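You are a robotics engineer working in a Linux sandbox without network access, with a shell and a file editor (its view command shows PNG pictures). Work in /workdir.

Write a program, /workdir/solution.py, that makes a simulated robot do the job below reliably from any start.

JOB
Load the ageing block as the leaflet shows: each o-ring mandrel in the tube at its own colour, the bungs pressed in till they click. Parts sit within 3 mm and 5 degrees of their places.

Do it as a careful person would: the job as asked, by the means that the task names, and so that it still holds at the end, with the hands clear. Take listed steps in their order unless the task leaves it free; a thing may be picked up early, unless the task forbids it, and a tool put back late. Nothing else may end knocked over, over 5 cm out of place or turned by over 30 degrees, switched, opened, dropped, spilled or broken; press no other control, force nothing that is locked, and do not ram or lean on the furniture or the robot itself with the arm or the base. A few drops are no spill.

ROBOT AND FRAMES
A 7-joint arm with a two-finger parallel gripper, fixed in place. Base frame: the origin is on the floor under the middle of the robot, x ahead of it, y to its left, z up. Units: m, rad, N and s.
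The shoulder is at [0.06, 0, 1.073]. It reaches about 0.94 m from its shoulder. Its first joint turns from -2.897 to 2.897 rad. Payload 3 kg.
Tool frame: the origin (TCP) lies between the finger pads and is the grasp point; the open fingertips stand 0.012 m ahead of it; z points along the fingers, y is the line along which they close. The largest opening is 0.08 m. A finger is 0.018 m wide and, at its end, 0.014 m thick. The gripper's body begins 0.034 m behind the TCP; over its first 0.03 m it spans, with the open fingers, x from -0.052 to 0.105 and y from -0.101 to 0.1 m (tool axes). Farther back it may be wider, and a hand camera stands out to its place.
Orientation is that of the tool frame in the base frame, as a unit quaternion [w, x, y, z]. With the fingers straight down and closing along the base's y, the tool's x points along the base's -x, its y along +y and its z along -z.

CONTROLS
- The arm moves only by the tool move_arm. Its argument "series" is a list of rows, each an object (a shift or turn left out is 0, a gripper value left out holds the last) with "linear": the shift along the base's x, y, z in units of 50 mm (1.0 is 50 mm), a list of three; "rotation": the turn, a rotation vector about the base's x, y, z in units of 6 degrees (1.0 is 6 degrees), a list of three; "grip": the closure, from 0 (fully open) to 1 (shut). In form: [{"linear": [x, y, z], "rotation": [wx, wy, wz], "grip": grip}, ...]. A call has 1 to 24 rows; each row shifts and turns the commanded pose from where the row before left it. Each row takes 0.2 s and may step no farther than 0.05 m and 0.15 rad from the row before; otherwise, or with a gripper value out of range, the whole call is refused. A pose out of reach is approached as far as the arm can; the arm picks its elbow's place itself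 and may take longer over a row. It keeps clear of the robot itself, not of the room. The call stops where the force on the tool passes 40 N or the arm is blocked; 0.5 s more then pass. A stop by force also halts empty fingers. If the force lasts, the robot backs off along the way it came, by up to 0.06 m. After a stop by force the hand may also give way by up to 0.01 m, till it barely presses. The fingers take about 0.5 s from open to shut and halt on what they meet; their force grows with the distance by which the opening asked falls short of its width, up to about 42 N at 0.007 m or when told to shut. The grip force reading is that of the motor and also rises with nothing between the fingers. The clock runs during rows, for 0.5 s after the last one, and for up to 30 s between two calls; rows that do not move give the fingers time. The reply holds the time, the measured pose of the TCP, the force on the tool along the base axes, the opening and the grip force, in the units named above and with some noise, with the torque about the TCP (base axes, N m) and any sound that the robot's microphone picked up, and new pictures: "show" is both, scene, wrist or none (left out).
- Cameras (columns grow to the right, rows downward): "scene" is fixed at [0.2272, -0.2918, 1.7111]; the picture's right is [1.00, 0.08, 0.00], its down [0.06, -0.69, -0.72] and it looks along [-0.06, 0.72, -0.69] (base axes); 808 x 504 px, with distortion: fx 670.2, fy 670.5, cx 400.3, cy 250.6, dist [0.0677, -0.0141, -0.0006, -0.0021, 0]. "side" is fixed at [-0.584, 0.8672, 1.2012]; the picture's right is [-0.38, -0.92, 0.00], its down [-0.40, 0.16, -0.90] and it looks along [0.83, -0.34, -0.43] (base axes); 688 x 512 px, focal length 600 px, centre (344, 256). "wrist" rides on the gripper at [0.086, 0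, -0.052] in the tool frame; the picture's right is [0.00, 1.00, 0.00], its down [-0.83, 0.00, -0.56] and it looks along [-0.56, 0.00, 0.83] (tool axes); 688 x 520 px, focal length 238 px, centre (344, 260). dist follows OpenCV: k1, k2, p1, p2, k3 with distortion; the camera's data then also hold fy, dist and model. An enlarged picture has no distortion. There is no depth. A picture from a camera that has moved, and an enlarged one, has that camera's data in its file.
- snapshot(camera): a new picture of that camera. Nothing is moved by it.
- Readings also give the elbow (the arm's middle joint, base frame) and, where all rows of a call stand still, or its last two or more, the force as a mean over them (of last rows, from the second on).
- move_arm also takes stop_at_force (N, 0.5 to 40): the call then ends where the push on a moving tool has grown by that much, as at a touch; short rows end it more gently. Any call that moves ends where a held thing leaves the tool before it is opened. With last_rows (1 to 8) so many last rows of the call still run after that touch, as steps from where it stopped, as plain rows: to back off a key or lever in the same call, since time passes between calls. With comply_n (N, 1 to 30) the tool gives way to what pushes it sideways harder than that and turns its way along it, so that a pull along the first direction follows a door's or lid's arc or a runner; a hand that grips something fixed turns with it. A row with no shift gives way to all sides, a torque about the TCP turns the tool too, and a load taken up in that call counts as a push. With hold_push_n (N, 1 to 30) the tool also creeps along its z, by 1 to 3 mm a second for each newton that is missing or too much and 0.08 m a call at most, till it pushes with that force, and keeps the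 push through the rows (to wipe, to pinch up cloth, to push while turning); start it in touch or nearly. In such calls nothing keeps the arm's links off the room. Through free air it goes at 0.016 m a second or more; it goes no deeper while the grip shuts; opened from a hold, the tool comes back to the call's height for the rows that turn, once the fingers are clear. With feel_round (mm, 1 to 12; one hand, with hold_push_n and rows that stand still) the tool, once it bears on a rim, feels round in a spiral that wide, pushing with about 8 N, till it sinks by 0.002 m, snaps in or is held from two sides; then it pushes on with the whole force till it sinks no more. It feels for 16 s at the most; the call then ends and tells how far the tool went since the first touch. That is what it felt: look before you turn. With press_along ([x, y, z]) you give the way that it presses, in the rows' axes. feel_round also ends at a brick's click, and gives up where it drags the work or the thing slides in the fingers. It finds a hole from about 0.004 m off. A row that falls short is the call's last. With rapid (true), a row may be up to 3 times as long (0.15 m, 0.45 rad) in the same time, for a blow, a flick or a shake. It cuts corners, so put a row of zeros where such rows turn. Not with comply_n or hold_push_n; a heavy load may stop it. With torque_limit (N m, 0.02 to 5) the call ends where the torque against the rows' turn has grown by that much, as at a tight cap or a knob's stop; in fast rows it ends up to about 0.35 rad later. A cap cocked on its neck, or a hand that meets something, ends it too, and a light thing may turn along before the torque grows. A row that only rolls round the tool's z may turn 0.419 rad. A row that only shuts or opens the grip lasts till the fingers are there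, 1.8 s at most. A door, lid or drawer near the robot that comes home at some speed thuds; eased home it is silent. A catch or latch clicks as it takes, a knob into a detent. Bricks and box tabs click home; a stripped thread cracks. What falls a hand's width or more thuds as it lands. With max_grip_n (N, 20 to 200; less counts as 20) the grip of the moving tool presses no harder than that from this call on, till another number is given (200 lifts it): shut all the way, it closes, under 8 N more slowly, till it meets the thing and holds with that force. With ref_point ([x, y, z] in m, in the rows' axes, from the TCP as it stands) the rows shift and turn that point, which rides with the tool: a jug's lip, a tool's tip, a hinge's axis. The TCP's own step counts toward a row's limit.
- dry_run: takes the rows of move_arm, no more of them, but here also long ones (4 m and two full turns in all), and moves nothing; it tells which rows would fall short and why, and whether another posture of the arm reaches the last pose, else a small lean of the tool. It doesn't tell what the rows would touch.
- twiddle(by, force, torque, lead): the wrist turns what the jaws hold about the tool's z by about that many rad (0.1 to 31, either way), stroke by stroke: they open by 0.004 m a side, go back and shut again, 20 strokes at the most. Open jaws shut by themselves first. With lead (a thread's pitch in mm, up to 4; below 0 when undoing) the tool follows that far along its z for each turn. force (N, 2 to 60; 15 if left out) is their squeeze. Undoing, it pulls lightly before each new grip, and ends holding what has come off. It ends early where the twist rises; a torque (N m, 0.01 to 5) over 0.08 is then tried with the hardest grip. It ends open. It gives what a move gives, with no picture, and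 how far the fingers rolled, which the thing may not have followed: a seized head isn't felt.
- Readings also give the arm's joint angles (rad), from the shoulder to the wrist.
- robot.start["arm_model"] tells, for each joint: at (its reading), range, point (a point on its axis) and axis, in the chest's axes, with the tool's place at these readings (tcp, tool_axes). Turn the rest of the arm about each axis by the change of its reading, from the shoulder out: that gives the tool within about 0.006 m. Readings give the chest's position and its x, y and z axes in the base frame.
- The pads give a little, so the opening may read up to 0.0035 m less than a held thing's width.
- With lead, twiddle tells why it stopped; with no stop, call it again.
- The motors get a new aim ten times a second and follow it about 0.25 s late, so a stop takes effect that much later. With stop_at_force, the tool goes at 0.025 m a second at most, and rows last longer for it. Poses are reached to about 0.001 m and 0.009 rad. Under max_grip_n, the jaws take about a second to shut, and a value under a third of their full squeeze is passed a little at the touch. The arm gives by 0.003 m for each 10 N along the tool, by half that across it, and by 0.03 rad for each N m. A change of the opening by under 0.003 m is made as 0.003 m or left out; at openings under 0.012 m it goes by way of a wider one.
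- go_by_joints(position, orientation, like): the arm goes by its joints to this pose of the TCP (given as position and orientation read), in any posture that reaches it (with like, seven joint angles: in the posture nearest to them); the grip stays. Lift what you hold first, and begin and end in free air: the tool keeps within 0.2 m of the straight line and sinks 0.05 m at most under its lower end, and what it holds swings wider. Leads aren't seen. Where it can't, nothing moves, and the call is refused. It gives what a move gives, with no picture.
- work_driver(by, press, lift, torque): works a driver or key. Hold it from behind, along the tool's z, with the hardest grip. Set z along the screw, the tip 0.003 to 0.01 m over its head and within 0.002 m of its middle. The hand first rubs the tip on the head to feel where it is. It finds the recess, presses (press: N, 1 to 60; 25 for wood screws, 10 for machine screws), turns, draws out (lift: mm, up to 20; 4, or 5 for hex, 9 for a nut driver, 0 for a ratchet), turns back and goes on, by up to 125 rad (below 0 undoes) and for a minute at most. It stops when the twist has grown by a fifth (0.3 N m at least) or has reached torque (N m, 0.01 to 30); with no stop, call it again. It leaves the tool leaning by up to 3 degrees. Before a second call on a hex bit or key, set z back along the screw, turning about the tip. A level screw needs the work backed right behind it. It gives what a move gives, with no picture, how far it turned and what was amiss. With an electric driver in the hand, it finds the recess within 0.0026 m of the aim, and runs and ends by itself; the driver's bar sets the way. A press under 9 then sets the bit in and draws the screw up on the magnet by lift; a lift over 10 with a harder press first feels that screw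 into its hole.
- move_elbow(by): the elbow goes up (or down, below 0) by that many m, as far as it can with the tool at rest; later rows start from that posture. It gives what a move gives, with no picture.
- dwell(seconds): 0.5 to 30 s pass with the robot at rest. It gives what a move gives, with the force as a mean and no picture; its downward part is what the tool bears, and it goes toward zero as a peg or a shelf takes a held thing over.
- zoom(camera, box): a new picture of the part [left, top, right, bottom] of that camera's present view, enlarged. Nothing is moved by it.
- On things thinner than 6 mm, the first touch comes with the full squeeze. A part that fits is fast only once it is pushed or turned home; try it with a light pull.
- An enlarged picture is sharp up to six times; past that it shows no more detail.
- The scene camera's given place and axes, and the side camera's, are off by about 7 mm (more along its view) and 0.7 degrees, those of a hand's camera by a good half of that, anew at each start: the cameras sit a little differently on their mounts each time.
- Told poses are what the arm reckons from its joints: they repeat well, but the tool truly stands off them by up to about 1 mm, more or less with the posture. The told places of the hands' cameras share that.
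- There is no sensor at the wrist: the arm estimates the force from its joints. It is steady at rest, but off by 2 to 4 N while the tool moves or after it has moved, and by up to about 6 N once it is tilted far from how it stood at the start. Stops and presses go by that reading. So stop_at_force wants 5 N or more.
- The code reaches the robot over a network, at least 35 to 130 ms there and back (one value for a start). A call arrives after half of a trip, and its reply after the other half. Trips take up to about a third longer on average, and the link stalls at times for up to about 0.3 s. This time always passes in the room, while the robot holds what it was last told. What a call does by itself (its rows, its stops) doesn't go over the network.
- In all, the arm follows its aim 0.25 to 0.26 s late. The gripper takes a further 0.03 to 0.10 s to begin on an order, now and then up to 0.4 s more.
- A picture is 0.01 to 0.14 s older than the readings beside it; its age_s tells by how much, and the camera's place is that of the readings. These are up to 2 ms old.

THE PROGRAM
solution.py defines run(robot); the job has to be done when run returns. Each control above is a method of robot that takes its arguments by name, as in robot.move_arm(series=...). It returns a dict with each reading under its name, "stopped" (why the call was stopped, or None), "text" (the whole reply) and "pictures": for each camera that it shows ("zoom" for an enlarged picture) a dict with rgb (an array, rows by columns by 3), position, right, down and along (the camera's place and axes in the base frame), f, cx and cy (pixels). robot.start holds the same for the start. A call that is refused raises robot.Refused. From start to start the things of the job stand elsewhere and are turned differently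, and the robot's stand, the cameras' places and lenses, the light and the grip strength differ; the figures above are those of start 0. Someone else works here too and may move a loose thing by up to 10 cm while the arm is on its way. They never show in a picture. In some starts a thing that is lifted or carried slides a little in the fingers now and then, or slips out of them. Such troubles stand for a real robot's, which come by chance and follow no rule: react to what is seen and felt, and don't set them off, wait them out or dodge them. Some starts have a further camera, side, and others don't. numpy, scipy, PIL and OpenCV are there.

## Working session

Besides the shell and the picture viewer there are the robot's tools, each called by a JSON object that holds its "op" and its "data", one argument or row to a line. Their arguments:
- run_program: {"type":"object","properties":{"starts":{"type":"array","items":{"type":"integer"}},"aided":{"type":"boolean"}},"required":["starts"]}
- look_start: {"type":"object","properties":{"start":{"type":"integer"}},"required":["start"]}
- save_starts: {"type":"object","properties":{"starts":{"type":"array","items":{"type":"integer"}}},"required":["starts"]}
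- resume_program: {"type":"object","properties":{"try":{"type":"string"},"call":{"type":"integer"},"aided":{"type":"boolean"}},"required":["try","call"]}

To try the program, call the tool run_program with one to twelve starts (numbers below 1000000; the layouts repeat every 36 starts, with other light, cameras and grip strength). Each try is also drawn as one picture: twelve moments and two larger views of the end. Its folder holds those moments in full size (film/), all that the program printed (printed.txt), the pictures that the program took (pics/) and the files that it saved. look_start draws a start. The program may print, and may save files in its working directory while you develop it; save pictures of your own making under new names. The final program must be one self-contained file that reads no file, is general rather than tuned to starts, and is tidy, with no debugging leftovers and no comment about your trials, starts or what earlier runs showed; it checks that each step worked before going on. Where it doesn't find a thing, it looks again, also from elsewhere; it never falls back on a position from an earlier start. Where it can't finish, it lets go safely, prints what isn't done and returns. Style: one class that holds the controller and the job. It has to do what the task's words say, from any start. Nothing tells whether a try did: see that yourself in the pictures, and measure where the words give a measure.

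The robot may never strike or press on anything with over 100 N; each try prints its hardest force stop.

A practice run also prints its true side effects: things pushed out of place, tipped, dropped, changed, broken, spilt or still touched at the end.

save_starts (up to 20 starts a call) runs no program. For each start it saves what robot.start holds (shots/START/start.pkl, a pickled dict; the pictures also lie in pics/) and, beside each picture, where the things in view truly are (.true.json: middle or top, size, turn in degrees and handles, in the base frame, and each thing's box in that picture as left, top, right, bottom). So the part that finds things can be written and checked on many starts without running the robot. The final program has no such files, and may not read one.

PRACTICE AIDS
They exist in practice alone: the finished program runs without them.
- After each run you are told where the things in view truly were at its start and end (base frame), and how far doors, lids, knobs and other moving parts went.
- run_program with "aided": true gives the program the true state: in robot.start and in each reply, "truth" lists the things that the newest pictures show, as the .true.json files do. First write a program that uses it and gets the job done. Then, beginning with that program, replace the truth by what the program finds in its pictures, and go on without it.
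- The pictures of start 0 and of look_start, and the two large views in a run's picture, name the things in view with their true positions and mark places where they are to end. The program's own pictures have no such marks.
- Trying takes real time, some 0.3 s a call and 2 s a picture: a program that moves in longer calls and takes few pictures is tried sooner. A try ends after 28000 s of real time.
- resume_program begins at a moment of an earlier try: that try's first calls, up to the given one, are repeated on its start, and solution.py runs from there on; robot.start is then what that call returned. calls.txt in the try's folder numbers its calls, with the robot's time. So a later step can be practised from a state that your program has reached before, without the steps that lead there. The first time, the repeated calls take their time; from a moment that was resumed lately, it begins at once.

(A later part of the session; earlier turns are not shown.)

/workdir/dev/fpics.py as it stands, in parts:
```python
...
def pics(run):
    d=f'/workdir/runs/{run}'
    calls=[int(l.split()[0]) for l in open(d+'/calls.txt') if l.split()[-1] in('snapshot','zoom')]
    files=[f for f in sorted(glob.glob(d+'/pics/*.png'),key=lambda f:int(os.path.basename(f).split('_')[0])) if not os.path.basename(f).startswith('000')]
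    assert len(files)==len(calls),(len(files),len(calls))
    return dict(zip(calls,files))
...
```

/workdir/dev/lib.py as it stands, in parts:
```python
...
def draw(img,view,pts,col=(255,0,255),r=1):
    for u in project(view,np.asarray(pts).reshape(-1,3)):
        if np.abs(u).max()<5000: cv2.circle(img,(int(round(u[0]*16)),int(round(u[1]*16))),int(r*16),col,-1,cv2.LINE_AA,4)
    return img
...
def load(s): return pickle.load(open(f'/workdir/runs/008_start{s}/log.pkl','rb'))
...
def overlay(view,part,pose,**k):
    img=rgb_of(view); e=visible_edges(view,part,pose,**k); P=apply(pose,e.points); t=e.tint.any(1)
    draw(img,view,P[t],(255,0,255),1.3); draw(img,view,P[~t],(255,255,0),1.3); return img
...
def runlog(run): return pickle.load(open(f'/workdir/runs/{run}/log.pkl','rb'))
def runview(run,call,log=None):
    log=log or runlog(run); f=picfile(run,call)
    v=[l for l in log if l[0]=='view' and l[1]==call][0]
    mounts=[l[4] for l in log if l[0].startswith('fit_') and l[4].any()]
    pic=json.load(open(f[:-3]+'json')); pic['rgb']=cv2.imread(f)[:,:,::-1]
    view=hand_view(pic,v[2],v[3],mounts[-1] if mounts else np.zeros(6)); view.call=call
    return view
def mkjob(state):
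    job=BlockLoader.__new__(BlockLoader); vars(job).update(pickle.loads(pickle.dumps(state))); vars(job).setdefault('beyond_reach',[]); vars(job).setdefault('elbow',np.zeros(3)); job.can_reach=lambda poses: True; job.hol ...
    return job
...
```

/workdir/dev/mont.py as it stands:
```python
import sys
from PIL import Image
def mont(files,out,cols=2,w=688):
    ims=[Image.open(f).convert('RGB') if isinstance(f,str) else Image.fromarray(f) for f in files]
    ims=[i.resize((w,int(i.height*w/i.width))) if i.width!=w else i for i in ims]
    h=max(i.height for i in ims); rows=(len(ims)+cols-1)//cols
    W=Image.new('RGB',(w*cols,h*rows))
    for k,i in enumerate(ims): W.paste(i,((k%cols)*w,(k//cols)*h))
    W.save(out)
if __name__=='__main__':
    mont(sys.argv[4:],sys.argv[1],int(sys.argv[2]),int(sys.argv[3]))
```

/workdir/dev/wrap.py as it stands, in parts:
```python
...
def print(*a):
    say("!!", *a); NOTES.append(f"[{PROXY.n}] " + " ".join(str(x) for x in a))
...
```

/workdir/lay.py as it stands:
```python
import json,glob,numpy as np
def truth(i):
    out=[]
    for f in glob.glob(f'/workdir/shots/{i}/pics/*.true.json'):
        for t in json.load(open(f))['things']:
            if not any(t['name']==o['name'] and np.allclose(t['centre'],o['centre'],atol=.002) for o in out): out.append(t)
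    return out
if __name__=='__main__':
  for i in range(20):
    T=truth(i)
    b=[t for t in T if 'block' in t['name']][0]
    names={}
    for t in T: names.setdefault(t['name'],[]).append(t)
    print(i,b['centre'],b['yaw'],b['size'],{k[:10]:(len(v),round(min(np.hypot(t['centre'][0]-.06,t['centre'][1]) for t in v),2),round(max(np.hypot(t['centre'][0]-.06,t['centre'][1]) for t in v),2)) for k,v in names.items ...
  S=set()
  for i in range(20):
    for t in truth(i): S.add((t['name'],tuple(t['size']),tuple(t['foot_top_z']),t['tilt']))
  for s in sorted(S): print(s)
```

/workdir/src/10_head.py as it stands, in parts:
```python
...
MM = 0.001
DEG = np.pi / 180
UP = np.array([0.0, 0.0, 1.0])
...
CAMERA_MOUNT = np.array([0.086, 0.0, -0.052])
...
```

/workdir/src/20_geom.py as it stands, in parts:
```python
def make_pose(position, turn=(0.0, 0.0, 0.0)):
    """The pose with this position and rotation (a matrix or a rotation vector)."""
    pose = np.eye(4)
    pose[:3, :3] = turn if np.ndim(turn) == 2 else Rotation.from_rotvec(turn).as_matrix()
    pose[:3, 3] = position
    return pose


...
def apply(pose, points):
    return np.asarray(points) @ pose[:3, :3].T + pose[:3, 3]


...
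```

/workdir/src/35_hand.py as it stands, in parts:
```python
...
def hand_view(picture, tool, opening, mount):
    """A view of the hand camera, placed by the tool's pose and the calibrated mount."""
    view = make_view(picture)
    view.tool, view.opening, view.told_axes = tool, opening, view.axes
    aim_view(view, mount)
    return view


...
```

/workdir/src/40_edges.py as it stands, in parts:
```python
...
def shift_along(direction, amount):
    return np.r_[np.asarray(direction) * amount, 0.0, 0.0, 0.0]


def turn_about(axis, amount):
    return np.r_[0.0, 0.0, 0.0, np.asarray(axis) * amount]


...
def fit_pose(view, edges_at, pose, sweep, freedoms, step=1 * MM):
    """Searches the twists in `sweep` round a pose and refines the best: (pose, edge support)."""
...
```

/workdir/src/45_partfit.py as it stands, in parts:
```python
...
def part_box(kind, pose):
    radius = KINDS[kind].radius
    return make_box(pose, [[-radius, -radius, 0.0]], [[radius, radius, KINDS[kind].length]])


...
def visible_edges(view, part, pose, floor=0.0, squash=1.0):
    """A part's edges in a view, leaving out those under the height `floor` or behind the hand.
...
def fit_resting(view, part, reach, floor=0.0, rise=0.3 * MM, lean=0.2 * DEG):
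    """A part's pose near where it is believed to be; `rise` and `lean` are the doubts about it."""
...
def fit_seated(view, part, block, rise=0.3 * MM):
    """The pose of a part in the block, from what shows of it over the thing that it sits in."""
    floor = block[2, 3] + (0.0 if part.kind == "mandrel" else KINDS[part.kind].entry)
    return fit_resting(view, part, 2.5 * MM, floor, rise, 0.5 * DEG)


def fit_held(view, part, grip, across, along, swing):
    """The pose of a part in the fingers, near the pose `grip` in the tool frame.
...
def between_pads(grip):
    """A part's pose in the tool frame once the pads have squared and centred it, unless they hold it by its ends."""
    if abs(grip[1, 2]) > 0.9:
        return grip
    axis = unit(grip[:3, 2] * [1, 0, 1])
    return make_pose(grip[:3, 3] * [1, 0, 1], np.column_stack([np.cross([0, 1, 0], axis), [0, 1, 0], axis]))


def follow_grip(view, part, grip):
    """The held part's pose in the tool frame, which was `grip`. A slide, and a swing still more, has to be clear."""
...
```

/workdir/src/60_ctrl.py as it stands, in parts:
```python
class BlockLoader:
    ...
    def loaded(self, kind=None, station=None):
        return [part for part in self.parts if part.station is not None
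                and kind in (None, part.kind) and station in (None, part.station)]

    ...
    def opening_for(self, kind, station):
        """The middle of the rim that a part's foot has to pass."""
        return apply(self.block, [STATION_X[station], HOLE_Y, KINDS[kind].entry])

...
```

```bash
cd /workdir; for x in "061_start210:bung 3" "067_start212:bung 3" "067_start218:bung 0"; do r=${x%%:*}; echo == $r; awk -v p="^${x##*:} " '$0~p{f=1;n=0} f&&n<17{print substr($0,1,150);n++}' runs/$r/detail.txt | head -17; done; cat src/45_partfit.py
```

```text
== 061_start210
bung 3 tilt 0 call 285 t 394.6: at [243. 617. 731.] turn -3 lean 12 hold [ 0.  0. 24.] open 49 plan s 0.8
   bung#288 0.86 dfoot [ 0.5 -0.5 -0.3] dtop [ 0.5 -0.5 -0.3]
   bung#294 0.80 dfoot [-0.1 -0.1  0.1] dtop [-0.1 -0.1  0.1]
   block#298 0.95 d [-0.2  0.3  0. ]
   held#299 0.62 dfoot [-3.2 -0.1  0.7] dtop [-3.2 -0.2  0.7]
   held#299 0.64 dfoot [-3.3 -0.2  0.7] dtop [-3.3 -0.2  0.7]
   held#299 0.68 dfoot [-2.8 -0.2  0.5] dtop [-3.2 -0.2  0.6]
   held#299 0.68 dfoot [-2.7 -0.2  0.5] dtop [-3.1 -0.2  0.6]
   tube#299 0.54 dfoot [ 0.  -1.5 -0. ] dtop [-0.  -1.5 -0. ]
   held#301 0.71 dfoot [-1.  -0.2  0.2] dtop [-1.  -0.2  0.2]
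   held#301 0.70 dfoot [-1.3 -0.1  0.5] dtop [-1.3 -0.1  0.5]
   held#301 0.74 dfoot [-0.3 -0.2  0. ] dtop [-0.7 -0.2  0.1]
   held#301 0.74 dfoot [-0.1 -0.2 -0.1] dtop [-0.5 -0.2  0. ]
   pushed: from 10.8 [-1.  0.  0.]
   pushed 8 foot z 11.1 turn -37 snapped False Fmax 8.5
   held#309 0.70 dfoot [ 0.2 -0.1 -0.1] dtop [ 0.2 -0.1 -0.1]
   held#309 0.68 dfoot [-0.  -0.1  0.2] dtop [-0.  -0.1  0.2]
== 067_start212
bung 3 tilt 0 call 326 t 469.1: at [177. 564. 730.] turn -8 lean 12 hold [ 0.  0. 24.] open 49 plan s 0.8
   bung#329 0.85 dfoot [ 1.4 -0.3 -0.2] dtop [ 1.4 -0.3 -0.2]
   bung#333 0.74 dfoot [-0.1  0.   0.2] dtop [-0.1  0.   0.2]
   elbow [ 0.7  0.5  0.6  2.  -0.2  0.6 -0.7] -> [ 0.8  0.5  0.4  2.  -0.1  0.6 -0.8]
   block#338 0.88 d [-0.1 -0.6  0. ]
   held#339 0.29 dfoot [ 2.6 -0.  -0.6] dtop [ 2.6 -0.  -0.6]
   held#339 0.74 dfoot [-1.7  0.3  3.3] dtop [-1.7  0.3  3.3]
   held#339 0.73 dfoot [-1.9  0.3  3.4] dtop [-1.9  0.3  3.4]
   held#339 0.73 dfoot [-1.8  0.3  3.4] dtop [-1.8  0.3  3.4]
   tube#339 0.53 dfoot [-0.3 -0.4  0. ] dtop [-0.2 -0.5  0. ]
   held#341 0.78 dfoot [-0.1  0.2  0. ] dtop [-0.1  0.2  0. ]
   held#341 0.79 dfoot [ 0.6  0.1 -0.4] dtop [ 0.6  0.2 -0.4]
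   held#341 0.79 dfoot [ 0.5  0.1 -0.4] dtop [ 0.5  0.1 -0.4]
   held#341 0.79 dfoot [ 0.9  0.1 -0.6] dtop [ 0.9  0.1 -0.6]
   pushed: from 10.8 [-0.  1.  2.]
   pushed 8 foot z 11.2 turn 48 snapped False Fmax 5.8
   held#349 0.78 dfoot [ 0.1 -0.  -0. ] dtop [ 0.1 -0.  -0. ]
== 067_start218
bung 0 tilt 0 call 203 t 288.6: at [274. 477. 731.] turn 4 lean 12 hold [ 0.  0. 24.] open 49 plan s 1.2
   bung#206 0.85 dfoot [ 0.3 -0.3 -0.5] dtop [ 0.3 -0.3 -0.5]
   bung#210 0.78 dfoot [ 0.3  0.4 -0. ] dtop [ 0.3  0.4 -0. ]
   block#214 0.96 d [0.3 0.  0. ]
   held#215 0.66 dfoot [-2.7 -0.1  0.6] dtop [-2.7 -0.1  0.6]
   held#215 0.69 dfoot [-1.  -0.1 -0.3] dtop [-1.  -0.1 -0.3]
   held#215 0.69 dfoot [-1.3 -0.1 -0.1] dtop [-1.3 -0.1 -0.1]
   held#215 0.69 dfoot [-1.1 -0.1 -0.3] dtop [-1.  -0.1 -0.3]
   tube#215 0.55 dfoot [-0.1 -0.9 -0. ] dtop [-0.1 -0.9 -0. ]
   held#217 0.73 dfoot [ 0.8 -0.1 -0.2] dtop [ 0.8 -0.1 -0.2]
   held#217 0.78 dfoot [ 1.8 -0.1 -0.6] dtop [ 1.8 -0.1 -0.6]
   held#217 0.78 dfoot [ 2.1 -0.1 -0.8] dtop [ 2.1 -0.1 -0.8]
   held#217 0.78 dfoot [ 2.3 -0.1 -0.9] dtop [ 2.3 -0.1 -0.9]
   pushed: from 11.2 [-1. -1.  4.]
   pushed 8 foot z 13.0 turn 16 snapped False Fmax 8.0
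   held#225 0.74 dfoot [ 0.1 -0.  -0. ] dtop [ 0.1 -0.  -0. ]
   held#225 0.76 dfoot [ 0.7 -0.  -0.3] dtop [ 0.7 -0.1 -0.3]
def make_part(kind, pose, colour=None):
    """`station` is set once the part is in the block, and `home` once it sits there as it should."""
    return Record(kind=kind, colour=colour, pose=pose, station=None, home=False, score=0.0)


def colour_for(kind, station):
    """The colour of the part that belongs in a station; only mandrels have one."""
    return STATIONS[station] if kind == "mandrel" else None


def lowest_point(kind, tilt):
    """How far a part that is tilted so far reaches over its foot's middle; negative for under it."""
    return min(height * np.cos(tilt) - radius * abs(np.sin(tilt)) for radius, height, _ in KINDS[kind].profile) * MM


def rest_pose(kind, point, tilt, yaw):
    """The pose of a part that rests on a level top with its middle over a point, tilted towards yaw."""
    pose = make_pose([0, 0, 0], UP * yaw) @ make_pose([0, 0, 0], [0, tilt, 0])
    pose[:3, 3] = point - pose[:3, 2] * [1, 1, 0] * KINDS[kind].length / 2 - UP * lowest_point(kind, tilt)
    return pose


def part_box(kind, pose):
    radius = KINDS[kind].radius
    return make_box(pose, [[-radius, -radius, 0.0]], [[radius, radius, KINDS[kind].length]])


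def axis_point(part, height):
    return apply(part.pose, [0, 0, height])


def middle_of(part):
    return axis_point(part, KINDS[part.kind].length / 2)


def top_of(part):
    return axis_point(part, KINDS[part.kind].length)


def core_points(part):
    """Points that are sure to show a part and not what lies behind it, as its bore would."""
    model = KINDS[part.kind]
    return apply(part.pose, lattice(*[[-model.core / 2, model.core / 2]] * 2, model.body))


def tilt_of(pose):
    return np.arccos(np.clip(pose[2, 2], -1, 1))


def is_lying(pose):
    return abs(pose[2, 2]) < 0.8


def yaw_of(pose):
    return np.arctan2(-pose[0, 1], pose[1, 1])


@functools.cache
def section(kind):
    """A part's cross-section as a mask, by height and radius in steps of 0.1 mm, slightly shrunk."""
    corners = np.array([corner[:2] for corner in KINDS[kind].profile]) * 10 + [0, 10]
    mask = cv2.fillPoly(np.zeros((900, 200), np.uint8), [np.round(corners).astype(np.int32)], 1)
    return cv2.erode(mask, np.ones((5, 5), np.uint8)).astype(bool)


def meets_part(kind, points, rays):
    """Which rays, from points in the part's frame, run into the part."""
    ways = points[:, None] + unit(rays)[:, None] * np.geomspace(0.6 * MM, 50 * MM, 40)[:, None]
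    rows = np.clip(ways[..., 2] * 1e4 + 10.5, 0, 899).astype(int)
    columns = np.clip(np.hypot(ways[..., 0], ways[..., 1]) * 1e4 + 0.5, 0, 199).astype(int)
    return section(kind)[rows, columns].any(1)


def part_edges(part, eye):
    """The edges of a part that show from an eye given in the part's frame."""
    profile = KINDS[part.kind].profile
    corners = np.array([corner[:2] for corner in profile]) * MM
    tints = [np.array(TINTS[part.colour if corner[2] == "own" else corner[2]]) for corner in profile]
    runs = unit(np.diff(corners, axis=0))
    distance, towards = np.hypot(*eye[:2]) + 1e-9, np.arctan2(eye[1], eye[0])
    grazing = corners[:-1, 0] * runs[:, 1] + (eye[2] - corners[:-1, 1]) * runs[:, 0]
    outlines, creases = [], []

    def swept(section_points, radial):
        return radial * section_points[..., :1] + UP * section_points[..., 1:]

    for index, run in enumerate(runs):
        length = np.linalg.norm(corners[index + 1] - corners[index])
        if abs(grazing[index]) < abs(run[1]) * distance and length > 2 * MM and run[1] > 0:
            shares = np.linspace(0.08, 0.92, int(length / (1.5 * MM)) + 1)[:, None]
            for side in (-1, 1):
                radial = heading(towards + side * np.arccos(grazing[index] / (run[1] * distance)))
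                points = swept(corners[index] + shares * length * run, radial)
                outlines.append(make_edges(points, swept(run, radial), radial, unit(tints[index]), 1.0))
        if index == 0:
            continue
        angles = np.linspace(-np.pi, np.pi, max(int(corners[index, 0] / (0.22 * MM)), 28), endpoint=False)
        radial = heading(towards + angles)
        points, along = swept(corners[index], radial), np.cross(UP, radial)
        before, after = (runs[i, 1] * distance * np.cos(angles) > grazing[i] for i in (index - 1, index))
        bend = runs[index - 1, 0] * run[1] - runs[index - 1, 1] * run[0]
        rim = make_edges(points, along, swept(run, radial), unit(tints[index - 1] - tints[index]), 1.0)
        if rim.tint.any() or bend > 0.6:
            creases.append(some_edges(rim, before & after))
        if rim.tint.any() and part.kind == "tube":
            creases.append(some_edges(make_edges(points, along, UP, np.zeros(3), 0.5), ~before & ~after))
        if bend > 0:
            for facing, outward, tint in ((before & ~after, runs[index - 1], tints[index - 1]),
                                          (after & ~before, -run, tints[index])):
                outlines.append(some_edges(make_edges(points, along, swept(outward, radial), unit(tint), 1.0), facing))
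    outline = join_edges(outlines)
    outline.tint[meets_part(part.kind, outline.points, outline.points - eye)] = 0
    edges = join_edges([outline] + creases)
    if part.kind == "tube":
        return edges
    return some_edges(edges, ~meets_part(part.kind, edges.points, eye - edges.points))


def with_gleam(edges, eye, up):
    """A lying pipe's sides hardly show, but a bright stripe runs along it; eye and up are in its own frame."""
    middle = np.arctan2(*(unit(eye[:2]) + up[:2])[::-1])
    heights = np.arange(3, 61, 1.5) * MM
    radii = np.where(np.abs(heights - 22.5 * MM) < 5.5 * MM, 7 * MM, 4 * MM)
    stripe = [make_edges(np.outer(radii, heading(middle + side * 22 * DEG)) + np.outer(heights, UP), UP,
                         heading(middle + side * 90 * DEG), -unit(TINTS["black"]), 1.0) for side in (-1, 1)]
    edges.weight = np.where(np.abs(edges.along[:, 2]) > 0.5, 0.2, 1.0)
    return join_edges([edges, *stripe])


def shown_edges(part, pose, eye):
    """The edges of a part at a pose that show from an eye given in the part's frame."""
    edges = part_edges(part, eye)
    return with_gleam(edges, eye, pose[2, :3]) if part.kind == "pipe" and is_lying(pose) else edges


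def visible_edges(view, part, pose, floor=0.0, squash=1.0):
    """A part's edges in a view, leaving out those under the height `floor` or behind the hand.

    `squash` is the share of its width that the fingers leave it.
    """
    across = pose[:3, :3].T @ view.tool[:3, 1]
    shape = np.eye(3) - (1 - squash) * np.outer(across, across)
    edges = shown_edges(part, pose, np.linalg.solve(shape, apply(np.linalg.inv(pose), view.eye)))
    edges.points, edges.along = edges.points @ shape, edges.along @ shape
    return unhidden(view, edges, pose, floor)


def fit_resting(view, part, reach, floor=0.0, rise=0.3 * MM, lean=0.2 * DEG):
    """A part's pose near where it is believed to be; `rise` and `lean` are the doubts about it."""
    lying = is_lying(part.pose)
    freedoms = [*LEVEL_FREEDOMS, shift_along(UP, rise), turn_about(part.pose[:3, 1], lean + 2 * DEG * lying),
                turn_about(UP, 5 * DEG) if lying else turn_about(part.pose[:3, 0], lean)]
    step = max(0.8 * MM, pixel_size(view, middle_of(part)) * 1.5)
    turns = span(2.5 * reach / KINDS[part.kind].length * lying, 3 * step / KINDS[part.kind].length)
    sweep = lattice(span(reach, step), span(reach, step), span(rise // MM * MM, 1 * MM), [0], [0], turns)
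    edges_at = functools.partial(visible_edges, view, part, floor=floor)
    return fit_pose(view, edges_at, part.pose, sweep, np.array(freedoms), step)


def fit_in_space(views, part, floor, standing):
    """Refines a part's pose on several views at once, and notes their support as its score."""
    freedoms = [*LEVEL_FREEDOMS]
    if not standing:
        freedoms += [shift_along(UP, 3 * MM), *(turn_about(axis, 5 * DEG) for axis in part.pose[:3, :2].T)]
    for reach in (2.5 * MM, 1.2 * MM):
        sightings = [(view, visible_edges(view, part, part.pose, floor)) for view in views]
        sightings = [(view, edges) for view, edges in sightings if len(edges.points) >= 20]
        if len(sightings) < 2:
            part.score = 0.0
            return
        part.pose = snap_to_edges(sightings, part.pose, middle_of(part), np.array(freedoms), reach)
    part.score = np.median([edge_support(view, edges, part.pose[None], 0.25 * MM)[0] for view, edges in sightings])


def fit_seated(view, part, block, rise=0.3 * MM):
    """The pose of a part in the block, from what shows of it over the thing that it sits in."""
    floor = block[2, 3] + (0.0 if part.kind == "mandrel" else KINDS[part.kind].entry)
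    return fit_resting(view, part, 2.5 * MM, floor, rise, 0.5 * DEG)


def fit_held(view, part, grip, across, along, swing):
    """The pose of a part in the fingers, near the pose `grip` in the tool frame.

    The pads leave it free in their plane: to shift across and along its axis, and to swing, by up to these amounts.
    """
    pose = view.tool @ grip
    x, y, z = pose[:3, :3].T
    twists = np.array([shift_along(x, 1.0), shift_along(z, 1.0), turn_about(y, 1.0)])
    sweep = lattice(span(across, 1 * MM), span(along, 1 * MM), span(swing, 2 * MM / KINDS[part.kind].length)) @ twists
    doubts = np.minimum([[across], [along / 4], [swing / 4]], [[2 * MM], [2 * MM], [3 * DEG]])
    freedoms = np.array([*twists * doubts, shift_along(y, 0.5 * MM), turn_about(x, 0.3 * DEG)])
    return best_fit(fit_pose(view, functools.partial(visible_edges, view, part, squash=squash), pose, sweep, freedoms)
                    for squash in (1.0, BUNG_SQUASH)[: 1 + (part.kind == "bung")])


def between_pads(grip):
    """A part's pose in the tool frame once the pads have squared and centred it, unless they hold it by its ends."""
    if abs(grip[1, 2]) > 0.9:
        return grip
    axis = unit(grip[:3, 2] * [1, 0, 1])
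    return make_pose(grip[:3, 3] * [1, 0, 1], np.column_stack([np.cross([0, 1, 0], axis), [0, 1, 0], axis]))


def follow_grip(view, part, grip):
    """The held part's pose in the tool frame, which was `grip`. A slide, and a swing still more, has to be clear."""
    fits = [fit_held(view, part, grip, 3 * MM, 0.4 * MM, 0.0)]
    for across, along, swing, doubt in ((4, 14, 0, 0.0), (4, 4, 8, 0.04), (14, 14, 28, 0.07)):
        pose, support = fit_held(view, part, grip, across * MM, along * MM, swing * DEG)
        fits.append((pose, support - SURE[part.kind].slid - doubt))
    return np.linalg.inv(view.tool) @ best_fit(fits)[0]


def plumb(tool, grip, foot):
    """The tool's pose, turned no more than needed, that has the held part upright with its foot at a point."""
    return make_pose(foot, UP * yaw_of(tool @ grip)) @ np.linalg.inv(grip)
```

```bash
cd /workdir && cat >> dev/lib.py <<'P'
def finalview(run,call,mount,opening):
    import fpics
    f=fpics.pics(run)[call]; pic=json.load(open(f[:-3]+'json')); pic['rgb']=cv2.imread(f)[:,:,::-1]
    cam=np.array([[0,1,0],[-0.829,0,-0.559],[-0.559,0,0.829]]); ax=np.array([pic['right'],pic['down'],pic['along']])
    cam=CAMAX[0] if CAMAX else cam
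    R=Rotation.from_matrix(ax.T@cam).as_matrix(); tool=make_pose(np.array(pic['position'])-R@CAMERA_MOUNT,R)
    v=hand_view(pic,tool,opening,mount); v.call=call; return v
CAMAX=[]
P
cat > dev/t70.py <<'P'
from lib import *
log=runlog('076_start252'); st=[l for l in log if l[0]=='state']
s=[l for l in st if l[3:5]==('bung',3)][0][2]; job=mkjob(s); CAMAX.append(job.camera_axes)
print(job.mount*1e3, job.opening_for('bung',3))
tube=job.loaded('tube',3)[0]; ims=[]
v0=finalview('075_start252',325,job.mount,.049)
bung=[p for p in job.parts if p.kind=='bung' and p.station is None][0]; print(bung.pose[:3,3])
pose,sup=fit_resting(v0,bung,8*MM,0,.7*MM); print(pose[:3,3],sup); grip=between_pads(np.linalg.inv(v0.tool)@pose); print(grip)
for c in (330,332,340,348,358,368,379):
    v=finalview('075_start252',c,job.mount,.033 if c>330 else .027)
    g=follow_grip(v,bung,grip); p,sp=fit_held(v,bung,g,1*MM,.4*MM,0)
    v.screens=[part_box('bung',v.tool@g)]; tp,ts=fit_seated(v,tube,job.block); v.screens=[]
    print(c,'grip',g[:3,3]*1e3,'swing',round(np.degrees(np.arcsin(g[0,2]))),round(sp,2),'foot-entry',((v.tool@g)[:3,3]-job.opening_for('bung',3))*1e3,'tube top',(apply(tp,UP*.085)-job.opening_for('bung',3))*1e3,round(ts,2),'x',v.tool[:3,0])
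    im=overlay(v,bung,v.tool@g); e=visible_edges(v,tube,tp); draw(im,v,apply(tp,e.points),(0,255,0),1.2); ims.append(im)
    if c<358: grip=g
mont(ims[1:],'/tmp/a.png',3,500)
P
cd dev && python3 t70.py
```

```text
[-0.771 -0.26   6.552  1.506  0.049 -3.602] [0.282 0.585 0.83 ]
[0.062 0.617 0.73 ]
[0.062 0.616 0.73 ] 0.7782003796902729
[[-0.978  0.    -0.21   0.005]
 [ 0.     1.     0.     0.   ]
 [ 0.21   0.    -0.978  0.023]
 [ 0.     0.     0.     1.   ]]
330 grip [ 2.519  0.055 23.686] swing -12 0.51 foot-entry [ 1.034  1.75  27.799] tube top [ 1.392 -1.795  0.012] 0.55 x [ 0.168 -0.964 -0.206]
332 grip [ 3.899  0.009 23.392] swing -12 0.48 foot-entry [ 1.951 -6.276  7.813] tube top [ 1.345 -1.946  0.   ] 0.58 x [ 0.172 -0.977 -0.126]
340 grip [ 3.944  0.015 23.38 ] swing -12 0.49 foot-entry [ 2.707 -5.348  7.57 ] tube top [ 1.367 -1.366 -0.003] 0.59 x [ 0.171 -0.977 -0.125]
348 grip [ 3.908  0.006 23.386] swing -12 0.48 foot-entry [ 2.491 -5.431  8.479] tube top [ 1.116 -1.263  0.001] 0.58 x [ 0.171 -0.978 -0.118]
358 grip [ 3.986  0.069 23.366] swing -12 0.49 foot-entry [ 2.764 -0.551 -1.493] tube top [ 1.918 -1.445  0.004] 0.63 x [ 0.988  0.093 -0.126]
368 grip [ 0.874  0.028 24.035] swing -12 0.17 foot-entry [ 1.279  3.16  -3.559] tube top [ 2.46  -2.33  -0.003] 0.46 x [ 0.988  0.089 -0.123]
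379 grip [ 1.673 -0.002 21.408] swing -26 0.6 foot-entry [-0.333 -1.8   -4.318] tube top [-0.671 -2.158 -0.001] 0.47 x [ 0.985  0.075 -0.152]
```

View /tmp/a.png

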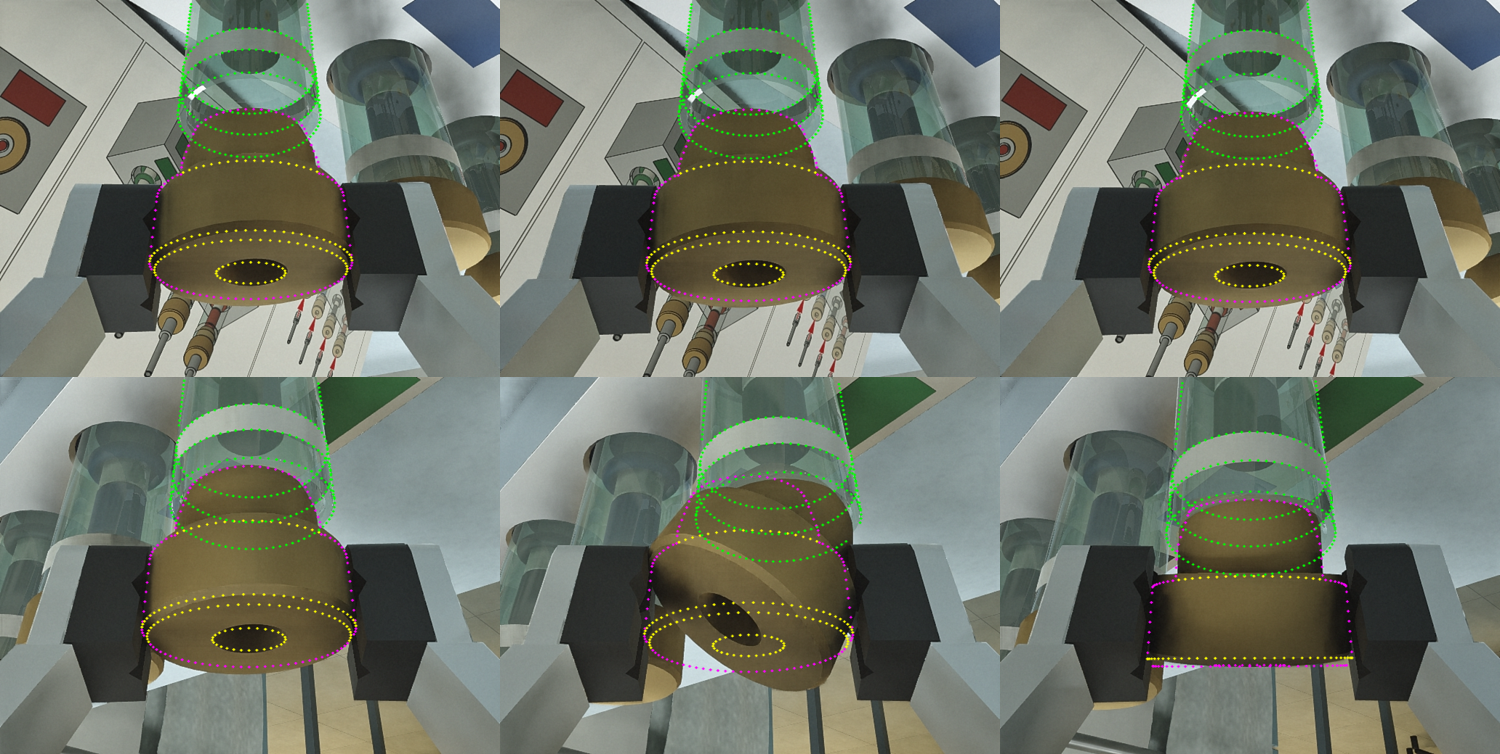

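```bash
cd /workdir && cat > dev/t71.py <<'P'
from lib import *
import collections
rows=[]
for d in sorted(glob.glob('/workdir/runs/*/log.pkl')):
    run=d.split('/')[-2]
    if run[:3] not in ('058','061','067','069','074','076'): continue
    log=runlog(run); L=[l for l in log if l[0]=='fit_held' and l[6][0].kind=='bung']
    calls=collections.defaultdict(list)
    for l in L: calls[l[1]].append(l)
    for c,f in calls.items():
        if len(f)!=4: continue
        sup=[l[9] for l in f]; k=int(np.argmax(np.array(sup)-[0,.15,.19,.22])); g0=f[0][6][1]; g=np.linalg.inv(f[k][2])@f[k][8]
        sw=np.degrees(np.arcsin(g[0,2])-np.arcsin(g0[0,2]))
        rows.append((run,c,k,round(f[0][3]*1e3),np.round(sup,2),((g-g0)[:3,3]*1e3).round(1),round(sw),round(np.degrees(np.arcsin(g0[0,2]))),round((f[k][8][2,3]-.83)*1e3)))
print(len(rows),collections.Counter(r[2] for r in rows))
for r in rows:
    if r[2] or max(r[4])<.5: print(*r)
P
cd dev && python3 t71.py
```

```text
599 Counter({0: 553, 2: 26, 1: 13, 3: 7})
058_start189 222 2 31 [0.52 0.56 0.73 0.74] [-1.9  0.  -0.7] 3 0 -8
058_start189 232 1 30 [0.36 0.76 0.76 0.76] [ 0.  -0.  -2.9] 0 0 -7
058_start189 308 2 31 [0.29 0.56 0.69 0.71] [-2.5  0.2 -3.4] 1 0 -7
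058_start192 388 2 32 [0.35 0.42 0.7  0.7 ] [-3.6 -0.1 -0.6] -3 0 -7
058_start197 240 2 31 [0.42 0.55 0.7  0.71] [-0.9  0.1 -2.4] 4 0 -8
058_start197 277 2 32 [0.34 0.4  0.69 0.69] [ 1.3  0.1 -1.6] -10 0 -3
058_start199 275 2 23 [0.44 0.7  0.75 0.73] [-2.  -0.   3.6] -1 -12 24
058_start30 276 2 30 [0.31 0.4  0.75 0.75] [-0.   0.  -2.6] -6 0 -5
058_start30 286 1 30 [0.32 0.54 0.55 0.56] [-0.1 -0.  -3.9] 0 0 -5
058_start30 297 2 31 [0.38 0.49 0.71 0.71] [-1.   0.2 -4.7] 5 0 -6
061_start204 300 1 30 [0.28 0.73 0.72 0.73] [-0.5 -0.  -3.1] 0 0 -7
061_start206 822 2 31 [0.44 0.48 0.78 0.79] [-0.4 -0.  -1.8] 4 0 -7
061_start211 214 3 31 [0.2  0.25 0.25 0.42] [  1.7  -0.2 -15.8] 29 0 -4
061_start211 235 3 31 [0.37 0.53 0.48 0.77] [-11.5  -0.1  -8. ] 29 29 30
067_start200 285 2 32 [0.26 0.54 0.75 0.75] [-1.   0.  -2.3] -4 0 -8
067_start212 339 1 24 [0.29 0.74 0.73 0.73] [-1.7  0.3  3.3] 0 -12 24
067_start212 387 3 32 [0.28 0.32 0.36 0.57] [ 4.7  0.5 -9.6] 28 0 5
067_start213 240 1 30 [0.27 0.77 0.77 0.77] [-1.3  0.1 -2.8] 0 0 -7
067_start215 219 2 32 [0.52 0.55 0.75 0.76] [ 1.   0.1 -0.2] -3 -12 -9
067_start218 347 2 32 [0.49 0.53 0.7  0.71] [ 1.  -0.  -0.1] -3 -12 -7
067_start220 245 2 30 [0.34 0.4  0.61 0.62] [-2.6 -0.1 -1.8] 5 0 -7
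067_start220 255 1 30 [0.29 0.49 0.48 0.51] [-3.6 -0.1 -1.3] 0 0 -8
067_start220 266 2 31 [0.23 0.46 0.75 0.75] [ 1.2 -0.1 -3.1] -6 0 -6
067_start220 277 1 32 [0.25 0.52 0.53 0.55] [-3.4 -0.  -3.2] 0 0 -8
067_start220 347 1 24 [0.32 0.76 0.75 0.75] [-0.8 -0.   3.1] 0 0 25
067_start221 288 2 32 [0.5  0.51 0.75 0.75] [-0.   0.1 -1.2] -5 0 -8
069_start224 224 2 31 [0.51 0.53 0.8  0.8 ] [-1.9  0.1  0.5] -3 -12 -7
069_start224 291 2 30 [0.22 0.45 0.68 0.69] [-2.5 -0.2 -2.2] -4 0 -8
069_start224 301 1 31 [0.2  0.61 0.61 0.64] [-0.3  0.1 -4.7] 0 0 -6
069_start226 247 2 32 [0.48 0.55 0.8  0.8 ] [-1.3 -0.2 -0.8] 5 0 -8
069_start227 255 3 31 [0.3  0.33 0.37 0.78] [ 0.5 -0.  -6. ] -16 0 -1
069_start228 317 1 32 [0.55 0.73 0.66 0.77] [-3.1  0.1  2.2] 0 0 -10
069_start230 284 3 32 [0.41 0.61 0.67 0.71] [-1.9  0.2 -2.8] 2 0 -9
069_start232 291 3 30 [0.53 0.55 0.68 0.76] [ 1.4  0.  -2.6] 2 0 -7
074_start234 283 3 30 [0.33 0.36 0.34 0.76] [-2.2 -0.1 -5.5] -14 0 -9
074_start234 305 2 30 [0.47 0.63 0.67 0.67] [ 3.1 -0.2 -1.8] 1 -14 7
074_start235 212 1 23 [0.24 0.68 0.71 0.74] [-2.   0.1  6.7] 0 -12 22
074_start235 214 2 29 [0.56 0.52 0.79 0.78] [ 3.8  0.  -2.1] -3 -12 9
074_start239 218 2 29 [0.53 0.59 0.75 0.75] [0.6 0.2 0.2] -2 0 7
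074_start241 251 2 30 [0.5  0.58 0.7  0.71] [ 1.   0.1 -1.3] 1 0 -6
074_start242 268 2 30 [0.49 0.5  0.73 0.74] [-1.2  0.2 -0.1] -4 0 -9
074_start242 387 2 32 [0.43 0.5  0.76 0.77] [ 0.6 -0.1 -0.2] -4 -12 -8
074_start244 221 2 30 [0.38 0.42 0.77 0.77] [-1.4 -0.1 -1. ] 6 0 -6
074_start244 259 2 31 [0.39 0.54 0.73 0.73] [-0.2 -0.  -1.6] 4 0 -6
076_start252 277 1 30 [0.27 0.8  0.78 0.79] [-0.9 -0.1 -2.6] 0 0 -8
076_start253 247 1 24 [0.39 0.71 0.71 0.71] [0.5 0.1 4.2] 0 0 24
```

```bash
cd /workdir && cat > dev/t72.py <<'P'
from lib import *
log=runlog('076_start252'); st=[l for l in log if l[0]=='state']
s=[l for l in st if l[3:5]==('bung',3)][0][2]; job=mkjob(s); CAMAX.append(job.camera_axes)
v0=finalview('075_start252',325,job.mount,.049)
bung=[p for p in job.parts if p.kind=='bung' and p.station is None][0]
pose,sup=fit_resting(v0,bung,8*MM,0,.7*MM); grip=between_pads(np.linalg.inv(v0.tool)@pose); ims=[]
for c,op in ((330,.025),(332,.031),(340,.031)):
    v=finalview('075_start252',c,job.mount,op)
    for a in ((3,.4,0),(4,14,0),(4,4,8),(14,14,28)):
        p,sp=fit_held(v,bung,grip,a[0]*MM,a[1]*MM,a[2]*DEG); g=np.linalg.inv(v.tool)@p
        print(c,a,(g-grip)[:3,3]*1e3,round(np.degrees(np.arcsin(g[0,2])),1),round(sp,2))
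    for sq in (1,.9,.81,.75,.7):
      fr=np.array([shift_along(v.tool[:3,i],3*MM) for i in range(3)]+[turn_about(v.tool[:3,i],6*DEG) for i in range(2)])
      p2,s2=fit_pose(v,functools.partial(visible_edges,v,bung,squash=sq),p,np.zeros((1,6)),fr); g=np.linalg.inv(v.tool)@p2
      print('    free',sq,(g-grip)[:3,3]*1e3,np.degrees(np.arcsin(g[:2,2])).round(1),round(s2,2))
    ims.append(overlay(v,bung,p,squash=.81 if c==330 else 1))
mont(ims,'/tmp/a.png',3,520)
P
cd dev && python3 t72.py; sed -n '/^def fit_pose/,/^def best_fit/p;/^def edge_support/,/^$/p' ../src/40_edges.py; grep -A12 '^bung 3' ../runs/076_start252/detail.txt | cut -c1-120
```

```text
330 (3, 0.4, 0) [-2.306  0.065  0.493] -12.1 0.5
330 (4, 14, 0) [-2.319  0.09   0.524] -12.1 0.51
330 (4, 4, 8) [-5.407  0.048  1.619] -7.1 0.7
330 (14, 14, 28) [-5.4    0.048  1.613] -7.1 0.7
    free 1 [-5.093 -0.77   1.459] [-7.2  0.4] 0.44
    free 0.9 [-5.46  -0.638  1.611] [-7.1  0.8] 0.52
    free 0.81 [-5.352  0.173  1.588] [-7.1 -0.2] 0.7
    free 0.75 [-1.666  0.053 -0.251] [-7.8  0.2] 0.79
    free 0.7 [-2.407 -0.3    0.106] [-7.4  0.6] 0.63
332 (3, 0.4, 0) [-0.86   0.015  0.183] -12.1 0.49
332 (4, 14, 0) [-0.628 -0.011 -0.024] -12.1 0.49
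332 (4, 4, 8) [-3.742  0.219  1.121] -7.3 0.67
332 (14, 14, 28) [-3.628  0.204  1.047] -7.4 0.68
    free 1 [-2.637 -0.318  0.553] [-7.6  1.5] 0.79
    free 0.9 [-1.641  0.492  0.1  ] [-7.7 -0. ] 0.59
    free 0.81 [-1.713  0.159  0.089] [-7.6  0.1] 0.4
    free 0.75 [-2.076  0.469  0.278] [-7.5 -0.3] 0.34
    free 0.7 [-2.508  0.427  0.484] [-7.3 -0.2] 0.3
340 (3, 0.4, 0) [-0.857  0.038  0.181] -12.1 0.48
340 (4, 14, 0) [-0.546  0.078 -0.092] -12.1 0.49
340 (4, 4, 8) [-3.573  0.226  1.072] -7.5 0.66
340 (14, 14, 28) [-3.282  0.21   0.908] -7.6 0.67
    free 1 [-1.619 -0.304  0.09 ] [-8.   1.5] 0.8
    free 0.9 [-1.673  0.771  0.176] [-7.9 -0.2] 0.56
    free 0.81 [-1.647  0.435  0.101] [-7.8 -0. ] 0.38
    free 0.75 [-1.786  0.096  0.157] [-7.7  0. ] 0.33
    free 0.7 [-2.027  0.205  0.276] [-7.7 -0.1] 0.31
def edge_support(view, edges, poses, blur):
    """For each of some nearby poses, the share of the edges that the picture bears out."""
    middle = poses[len(poses) // 2]
    _, normals = edge_normals(view, edges, middle)
    blur = blur / pixel_size(view, apply(middle, edges.points.mean(0)))
    shares = []
    for chunk in np.array_split(poses, len(poses) // 500 + 1):
        pixels = project(view, edges.points @ chunk[:, :3, :3].transpose(0, 2, 1) + chunk[:, None, :3, 3])
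        across, along = contrast(view, blur, pixels, normals, edges.tint)
        shares.append(across**2 / (across**2 + 4 * along**2 + 0.04**2) @ edges.weight)
    return np.concatenate(shares) / edges.weight.sum()

def fit_pose(view, edges_at, pose, sweep, freedoms, step=1 * MM):
    """Searches the twists in `sweep` round a pose and refines the best: (pose, edge support)."""
    edges = edges_at(pose)
    if len(edges.points) < 20:
        return pose, 0.0
    pivot = apply(pose, edges.points.mean(0))
    poses = shifted(pose, pivot, sweep)
    sparse = some_edges(edges, slice(None, None, len(edges.points) // 200 + 1))
    support = edge_support(view, sparse, poses, 0.5 * step)
    ends = edges.points[[edges.points[:, 2].argmin(), edges.points[:, 2].argmax()]]
    places = (ends @ poses[:, :3, :3].transpose(0, 2, 1) + poses[:, None, :3, 3])
    pixels = project(view, places)
    best = (pose, 0.0)
    for _ in range(3):
        index = support.argmax()
        if support[index] <= 0:
            break
        edges = edges_at(poses[index])
        if len(edges.points) >= 20:
            pivot = apply(poses[index], edges.points.mean(0))
            fitted = snap_to_edges([(view, edges)], poses[index], pivot, freedoms, 1.2 * step)
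            best = best_fit([best, (fitted, edge_support(view, edges, fitted[None], 0.25 * MM)[0])])
        support[np.abs(pixels - pixels[index]).max((1, 2)) * pixel_size(view, pivot) < 1.5 * step] = 0
    return best


LEVEL_FREEDOMS = np.array([shift_along([1, 0, 0], 3 * MM), shift_along([0, 1, 0], 3 * MM)])


def fit_block(view, pose, reach, holes=range(4), loose=False):
    """The block's pose from a picture; `loose` also frees its height, for an uncalibrated camera."""
    edges = unhidden(view, block_edges(holes), pose)
    step = max(reach / 8, 1 * MM)
    sweep = lattice(span(reach, step), span(reach, step), [0], [0], [0], span(reach * 4, step * 8))
    freedoms = [*LEVEL_FREEDOMS, turn_about(UP, 2 * DEG)] + [shift_along(UP, 5 * MM)] * loose
    return fit_pose(view, lambda _: edges, pose, sweep, np.array(freedoms), step * (1 + loose))


def block_sightings(views, pose):
    """Those views of an uncalibrated camera that show the block near a pose, each with the block's pose in it."""
    fits = [fit_block(view, pose, 16 * MM, loose=True) for view in views]
    return [(view, fitted) for view, (fitted, support) in zip(views, fits) if support > 0.6]


def calibrate(views, poses):
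    """The camera's mount correction and the block's pose, from views of the block and its pose in each."""
    edges = block_edges()
    first = make_pose(np.median([pose[:3, 3] for pose in poses], axis=0), poses[0][:3, :3])
    prior = np.array([4 * MM] * 3 + [0.7 * DEG] * 3 + [20 * MM] * 3 + [3 * DEG])

    def unpack(values):
        values = values * prior
        return values[:6], make_pose(values[6:9] + first[:3, 3], UP * values[9]) @ make_pose([0, 0, 0], first[:3, :3])

    def gaps(values):
        mount, block = unpack(values)
        result = []
        for view, (found, normals, trust) in zip(views, sightings):
            aim_view(view, mount)
            gap = ((project(view, apply(block, edges.points)) - found) * normals).sum(1)
            result.append(gap * np.sqrt(trust) * pixel_size(view, block[:3, 3]) / (0.5 * MM))
        return np.concatenate(result + [values])

    values = np.zeros(len(prior))
    for reach in (1.5 * MM, 1 * MM, 0.6 * MM):
        sightings = []
        for view, pose in zip(views, poses):
            found, normals, trust = find_edges(view, edges, pose, reach)
            sightings.append((found, normals, trust * ~hidden_by_hand(view, apply(pose, edges.points))))
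        values = least_squares(gaps, values, loss="soft_l1", f_scale=0.5).x
        mount, block = unpack(values)
        poses = [block] * len(views)
        for view in views:
            aim_view(view, mount)
    return mount, block


bung 3 tilt 0 call 290 t 414.9: at [ 62. 617. 730.] turn -30 lean 12 hold [ 0.  0. 24.] open 49 plan s 0.5
   bung#294 0.87 dfoot [-0.8 -0.4 -0.2] dtop [-0.8 -0.4 -0.2]
   bung#298 0.77 dfoot [0.2 0.4 0.2] dtop [0.2 0.4 0.2]
   elbow [ 0.8  0.5  0.4  2.1 -0.1  0.5 -0.5] -> [ 0.8  0.5  0.4  2.1 -0.1  0.5 -0.5]
   block#303 0.97 d [-0.6  0.2  0. ]
   held#304 0.62 dfoot [ 0.4 -0.  -0.1] dtop [ 0.4 -0.  -0.1]
   held#304 0.70 dfoot [-2.4  0.2  1.5] dtop [-2.4  0.2  1.5]
   held#304 0.69 dfoot [-2.7  0.2  1.6] dtop [-2.6  0.2  1.6]
   held#304 0.68 dfoot [-4.7  0.2  2.7] dtop [-4.4  0.2  2.6]
   tube#304 0.55 dfoot [-0.9 -0.4 -0. ] dtop [-1.  -0.4 -0. ]
   held#306 0.68 dfoot [ 1.  -0.  -0.2] dtop [ 1.  -0.  -0.2]
   held#306 0.71 dfoot [-1.3  0.1  1.1] dtop [-1.3  0.1  1.1]
   held#306 0.70 dfoot [-1.4  0.1  1.2] dtop [-1.4  0.1  1.2]
```

View /tmp/a.png

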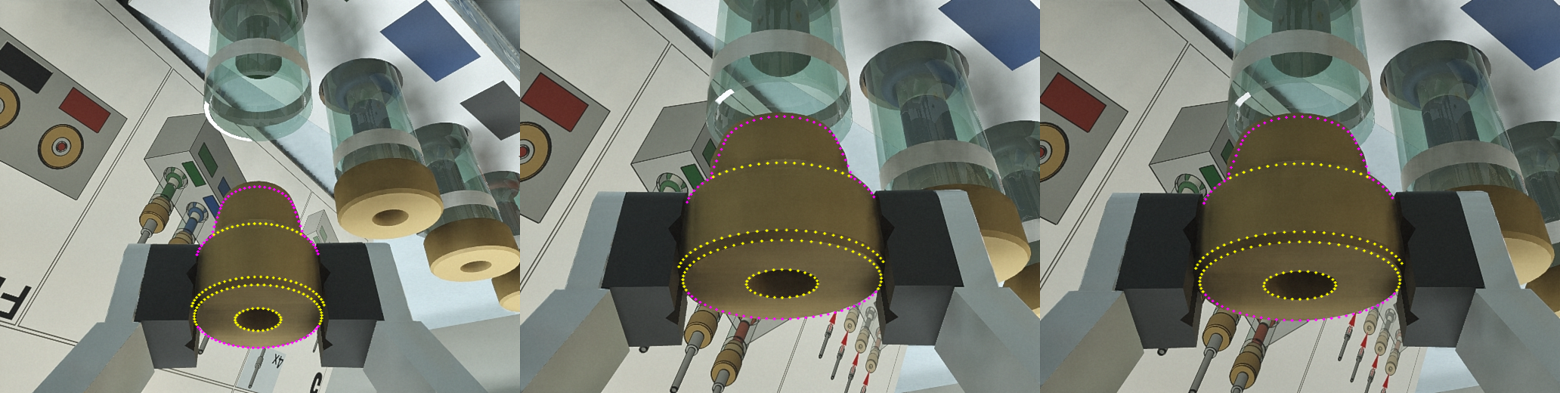

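```bash
cd /workdir && nproc && cat > dev/t73.py <<'P'
from lib import *
import collections, multiprocessing as mp
cv2.setNumThreads(1)
def work(run):
    log=runlog(run); L=[l for l in log if l[0]=='fit_held' and l[6][0].kind=='bung']; out=[]
    calls=collections.defaultdict(list)
    for l in L: calls[l[1]].append(l)
    for c,f in calls.items():
        if len(f)!=4 or f[0][8][2,3]<.834: continue
        if f[0][3]>.028 and np.random.rand()<.8: continue
        v=runview(run,c,log); bung,g0=f[0][6][:2]; p=max(f,key=lambda l:l[9])[8]
        fr=np.array([shift_along(v.tool[:3,i],3*MM) for i in range(3)]+[turn_about(v.tool[:3,i],6*DEG) for i in range(2)])
        res=[]
        for sq in (np.arange(.68,.92,.02) if f[0][3]<.028 else np.arange(.92,1.05,.02)):
            E=functools.partial(visible_edges,v,bung,squash=sq); p2=p
            for _ in range(2): p2,s2=fit_pose(v,E,p2,np.zeros((1,6)),fr)
            res.append((s2,sq,np.linalg.inv(v.tool)@p2))
        s,sq,g=max(res,key=lambda r:r[0])
        out.append((run,c,f[0][3],sq,s,g,g0,[np.linalg.inv(v.tool)@l[8] for l in f],[l[9] for l in f]))
    return out
runs=[d.split('/')[-2] for d in sorted(glob.glob('/workdir/runs/*/log.pkl')) if d.split('/')[-2][:3] in ('067','069','074','076')]
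with mp.Pool(4) as P: R=sum(P.map(work,runs),[])
pickle.dump(R,open('/tmp/squash.pkl','wb'))
by=collections.defaultdict(list)
for r in R: by[round(r[2]*2e3)/2].append(r)
for k,v in sorted(by.items()): print(k,len(v),'squash',np.round(np.percentile([r[3] for r in v],[10,50,90]),2),'sup',np.round(np.median([r[4] for r in v]),2),'dx,dz',np.round(np.median([(r[5]-r[6])[[0,2],3] for r in v],0)*1e3,1))
P
cd dev && OMP_NUM_THREADS=1 OPENBLAS_NUM_THREADS=1 timeout 570 python3 t73.py
```

```text
2
22.5 1 squash [0.74 0.74 0.74] sup 0.74 dx,dz [-0.2 -0.3]
23.0 5 squash [0.75 0.78 0.78] sup 0.67 dx,dz [0. 0.]
23.5 23 squash [0.76 0.78 0.8 ] sup 0.73 dx,dz [ 0.3 -0.3]
24.0 16 squash [0.78 0.78 0.8 ] sup 0.74 dx,dz [ 0.6 -0.2]
24.5 15 squash [0.78 0.8  0.82] sup 0.73 dx,dz [0. 0.]
25.0 23 squash [0.76 0.78 0.84] sup 0.73 dx,dz [ 0.3 -0.2]
25.5 25 squash [0.78 0.8  0.82] sup 0.74 dx,dz [ 0.2 -0.2]
26.0 9 squash [0.78 0.8  0.82] sup 0.73 dx,dz [ 0.5 -0.3]
26.5 17 squash [0.8  0.82 0.84] sup 0.73 dx,dz [ 0.4 -0.3]
27.0 11 squash [0.82 0.84 0.84] sup 0.74 dx,dz [ 0.4 -0.1]
27.5 1 squash [0.86 0.86 0.86] sup 0.79 dx,dz [0.2 0.5]
29.0 1 squash [0.98 0.98 0.98] sup 0.76 dx,dz [ 1.2 -0.6]
29.5 6 squash [0.98 0.98 0.99] sup 0.72 dx,dz [ 0.5 -0.4]
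30.0 3 squash [0.96 0.98 0.98] sup 0.74 dx,dz [ 0.7 -0.5]
31.0 3 squash [0.96 0.98 1.  ] sup 0.76 dx,dz [0.2 0.1]
31.5 3 squash [0.96 0.98 1.  ] sup 0.69 dx,dz [ 0.8 -0.5]
```

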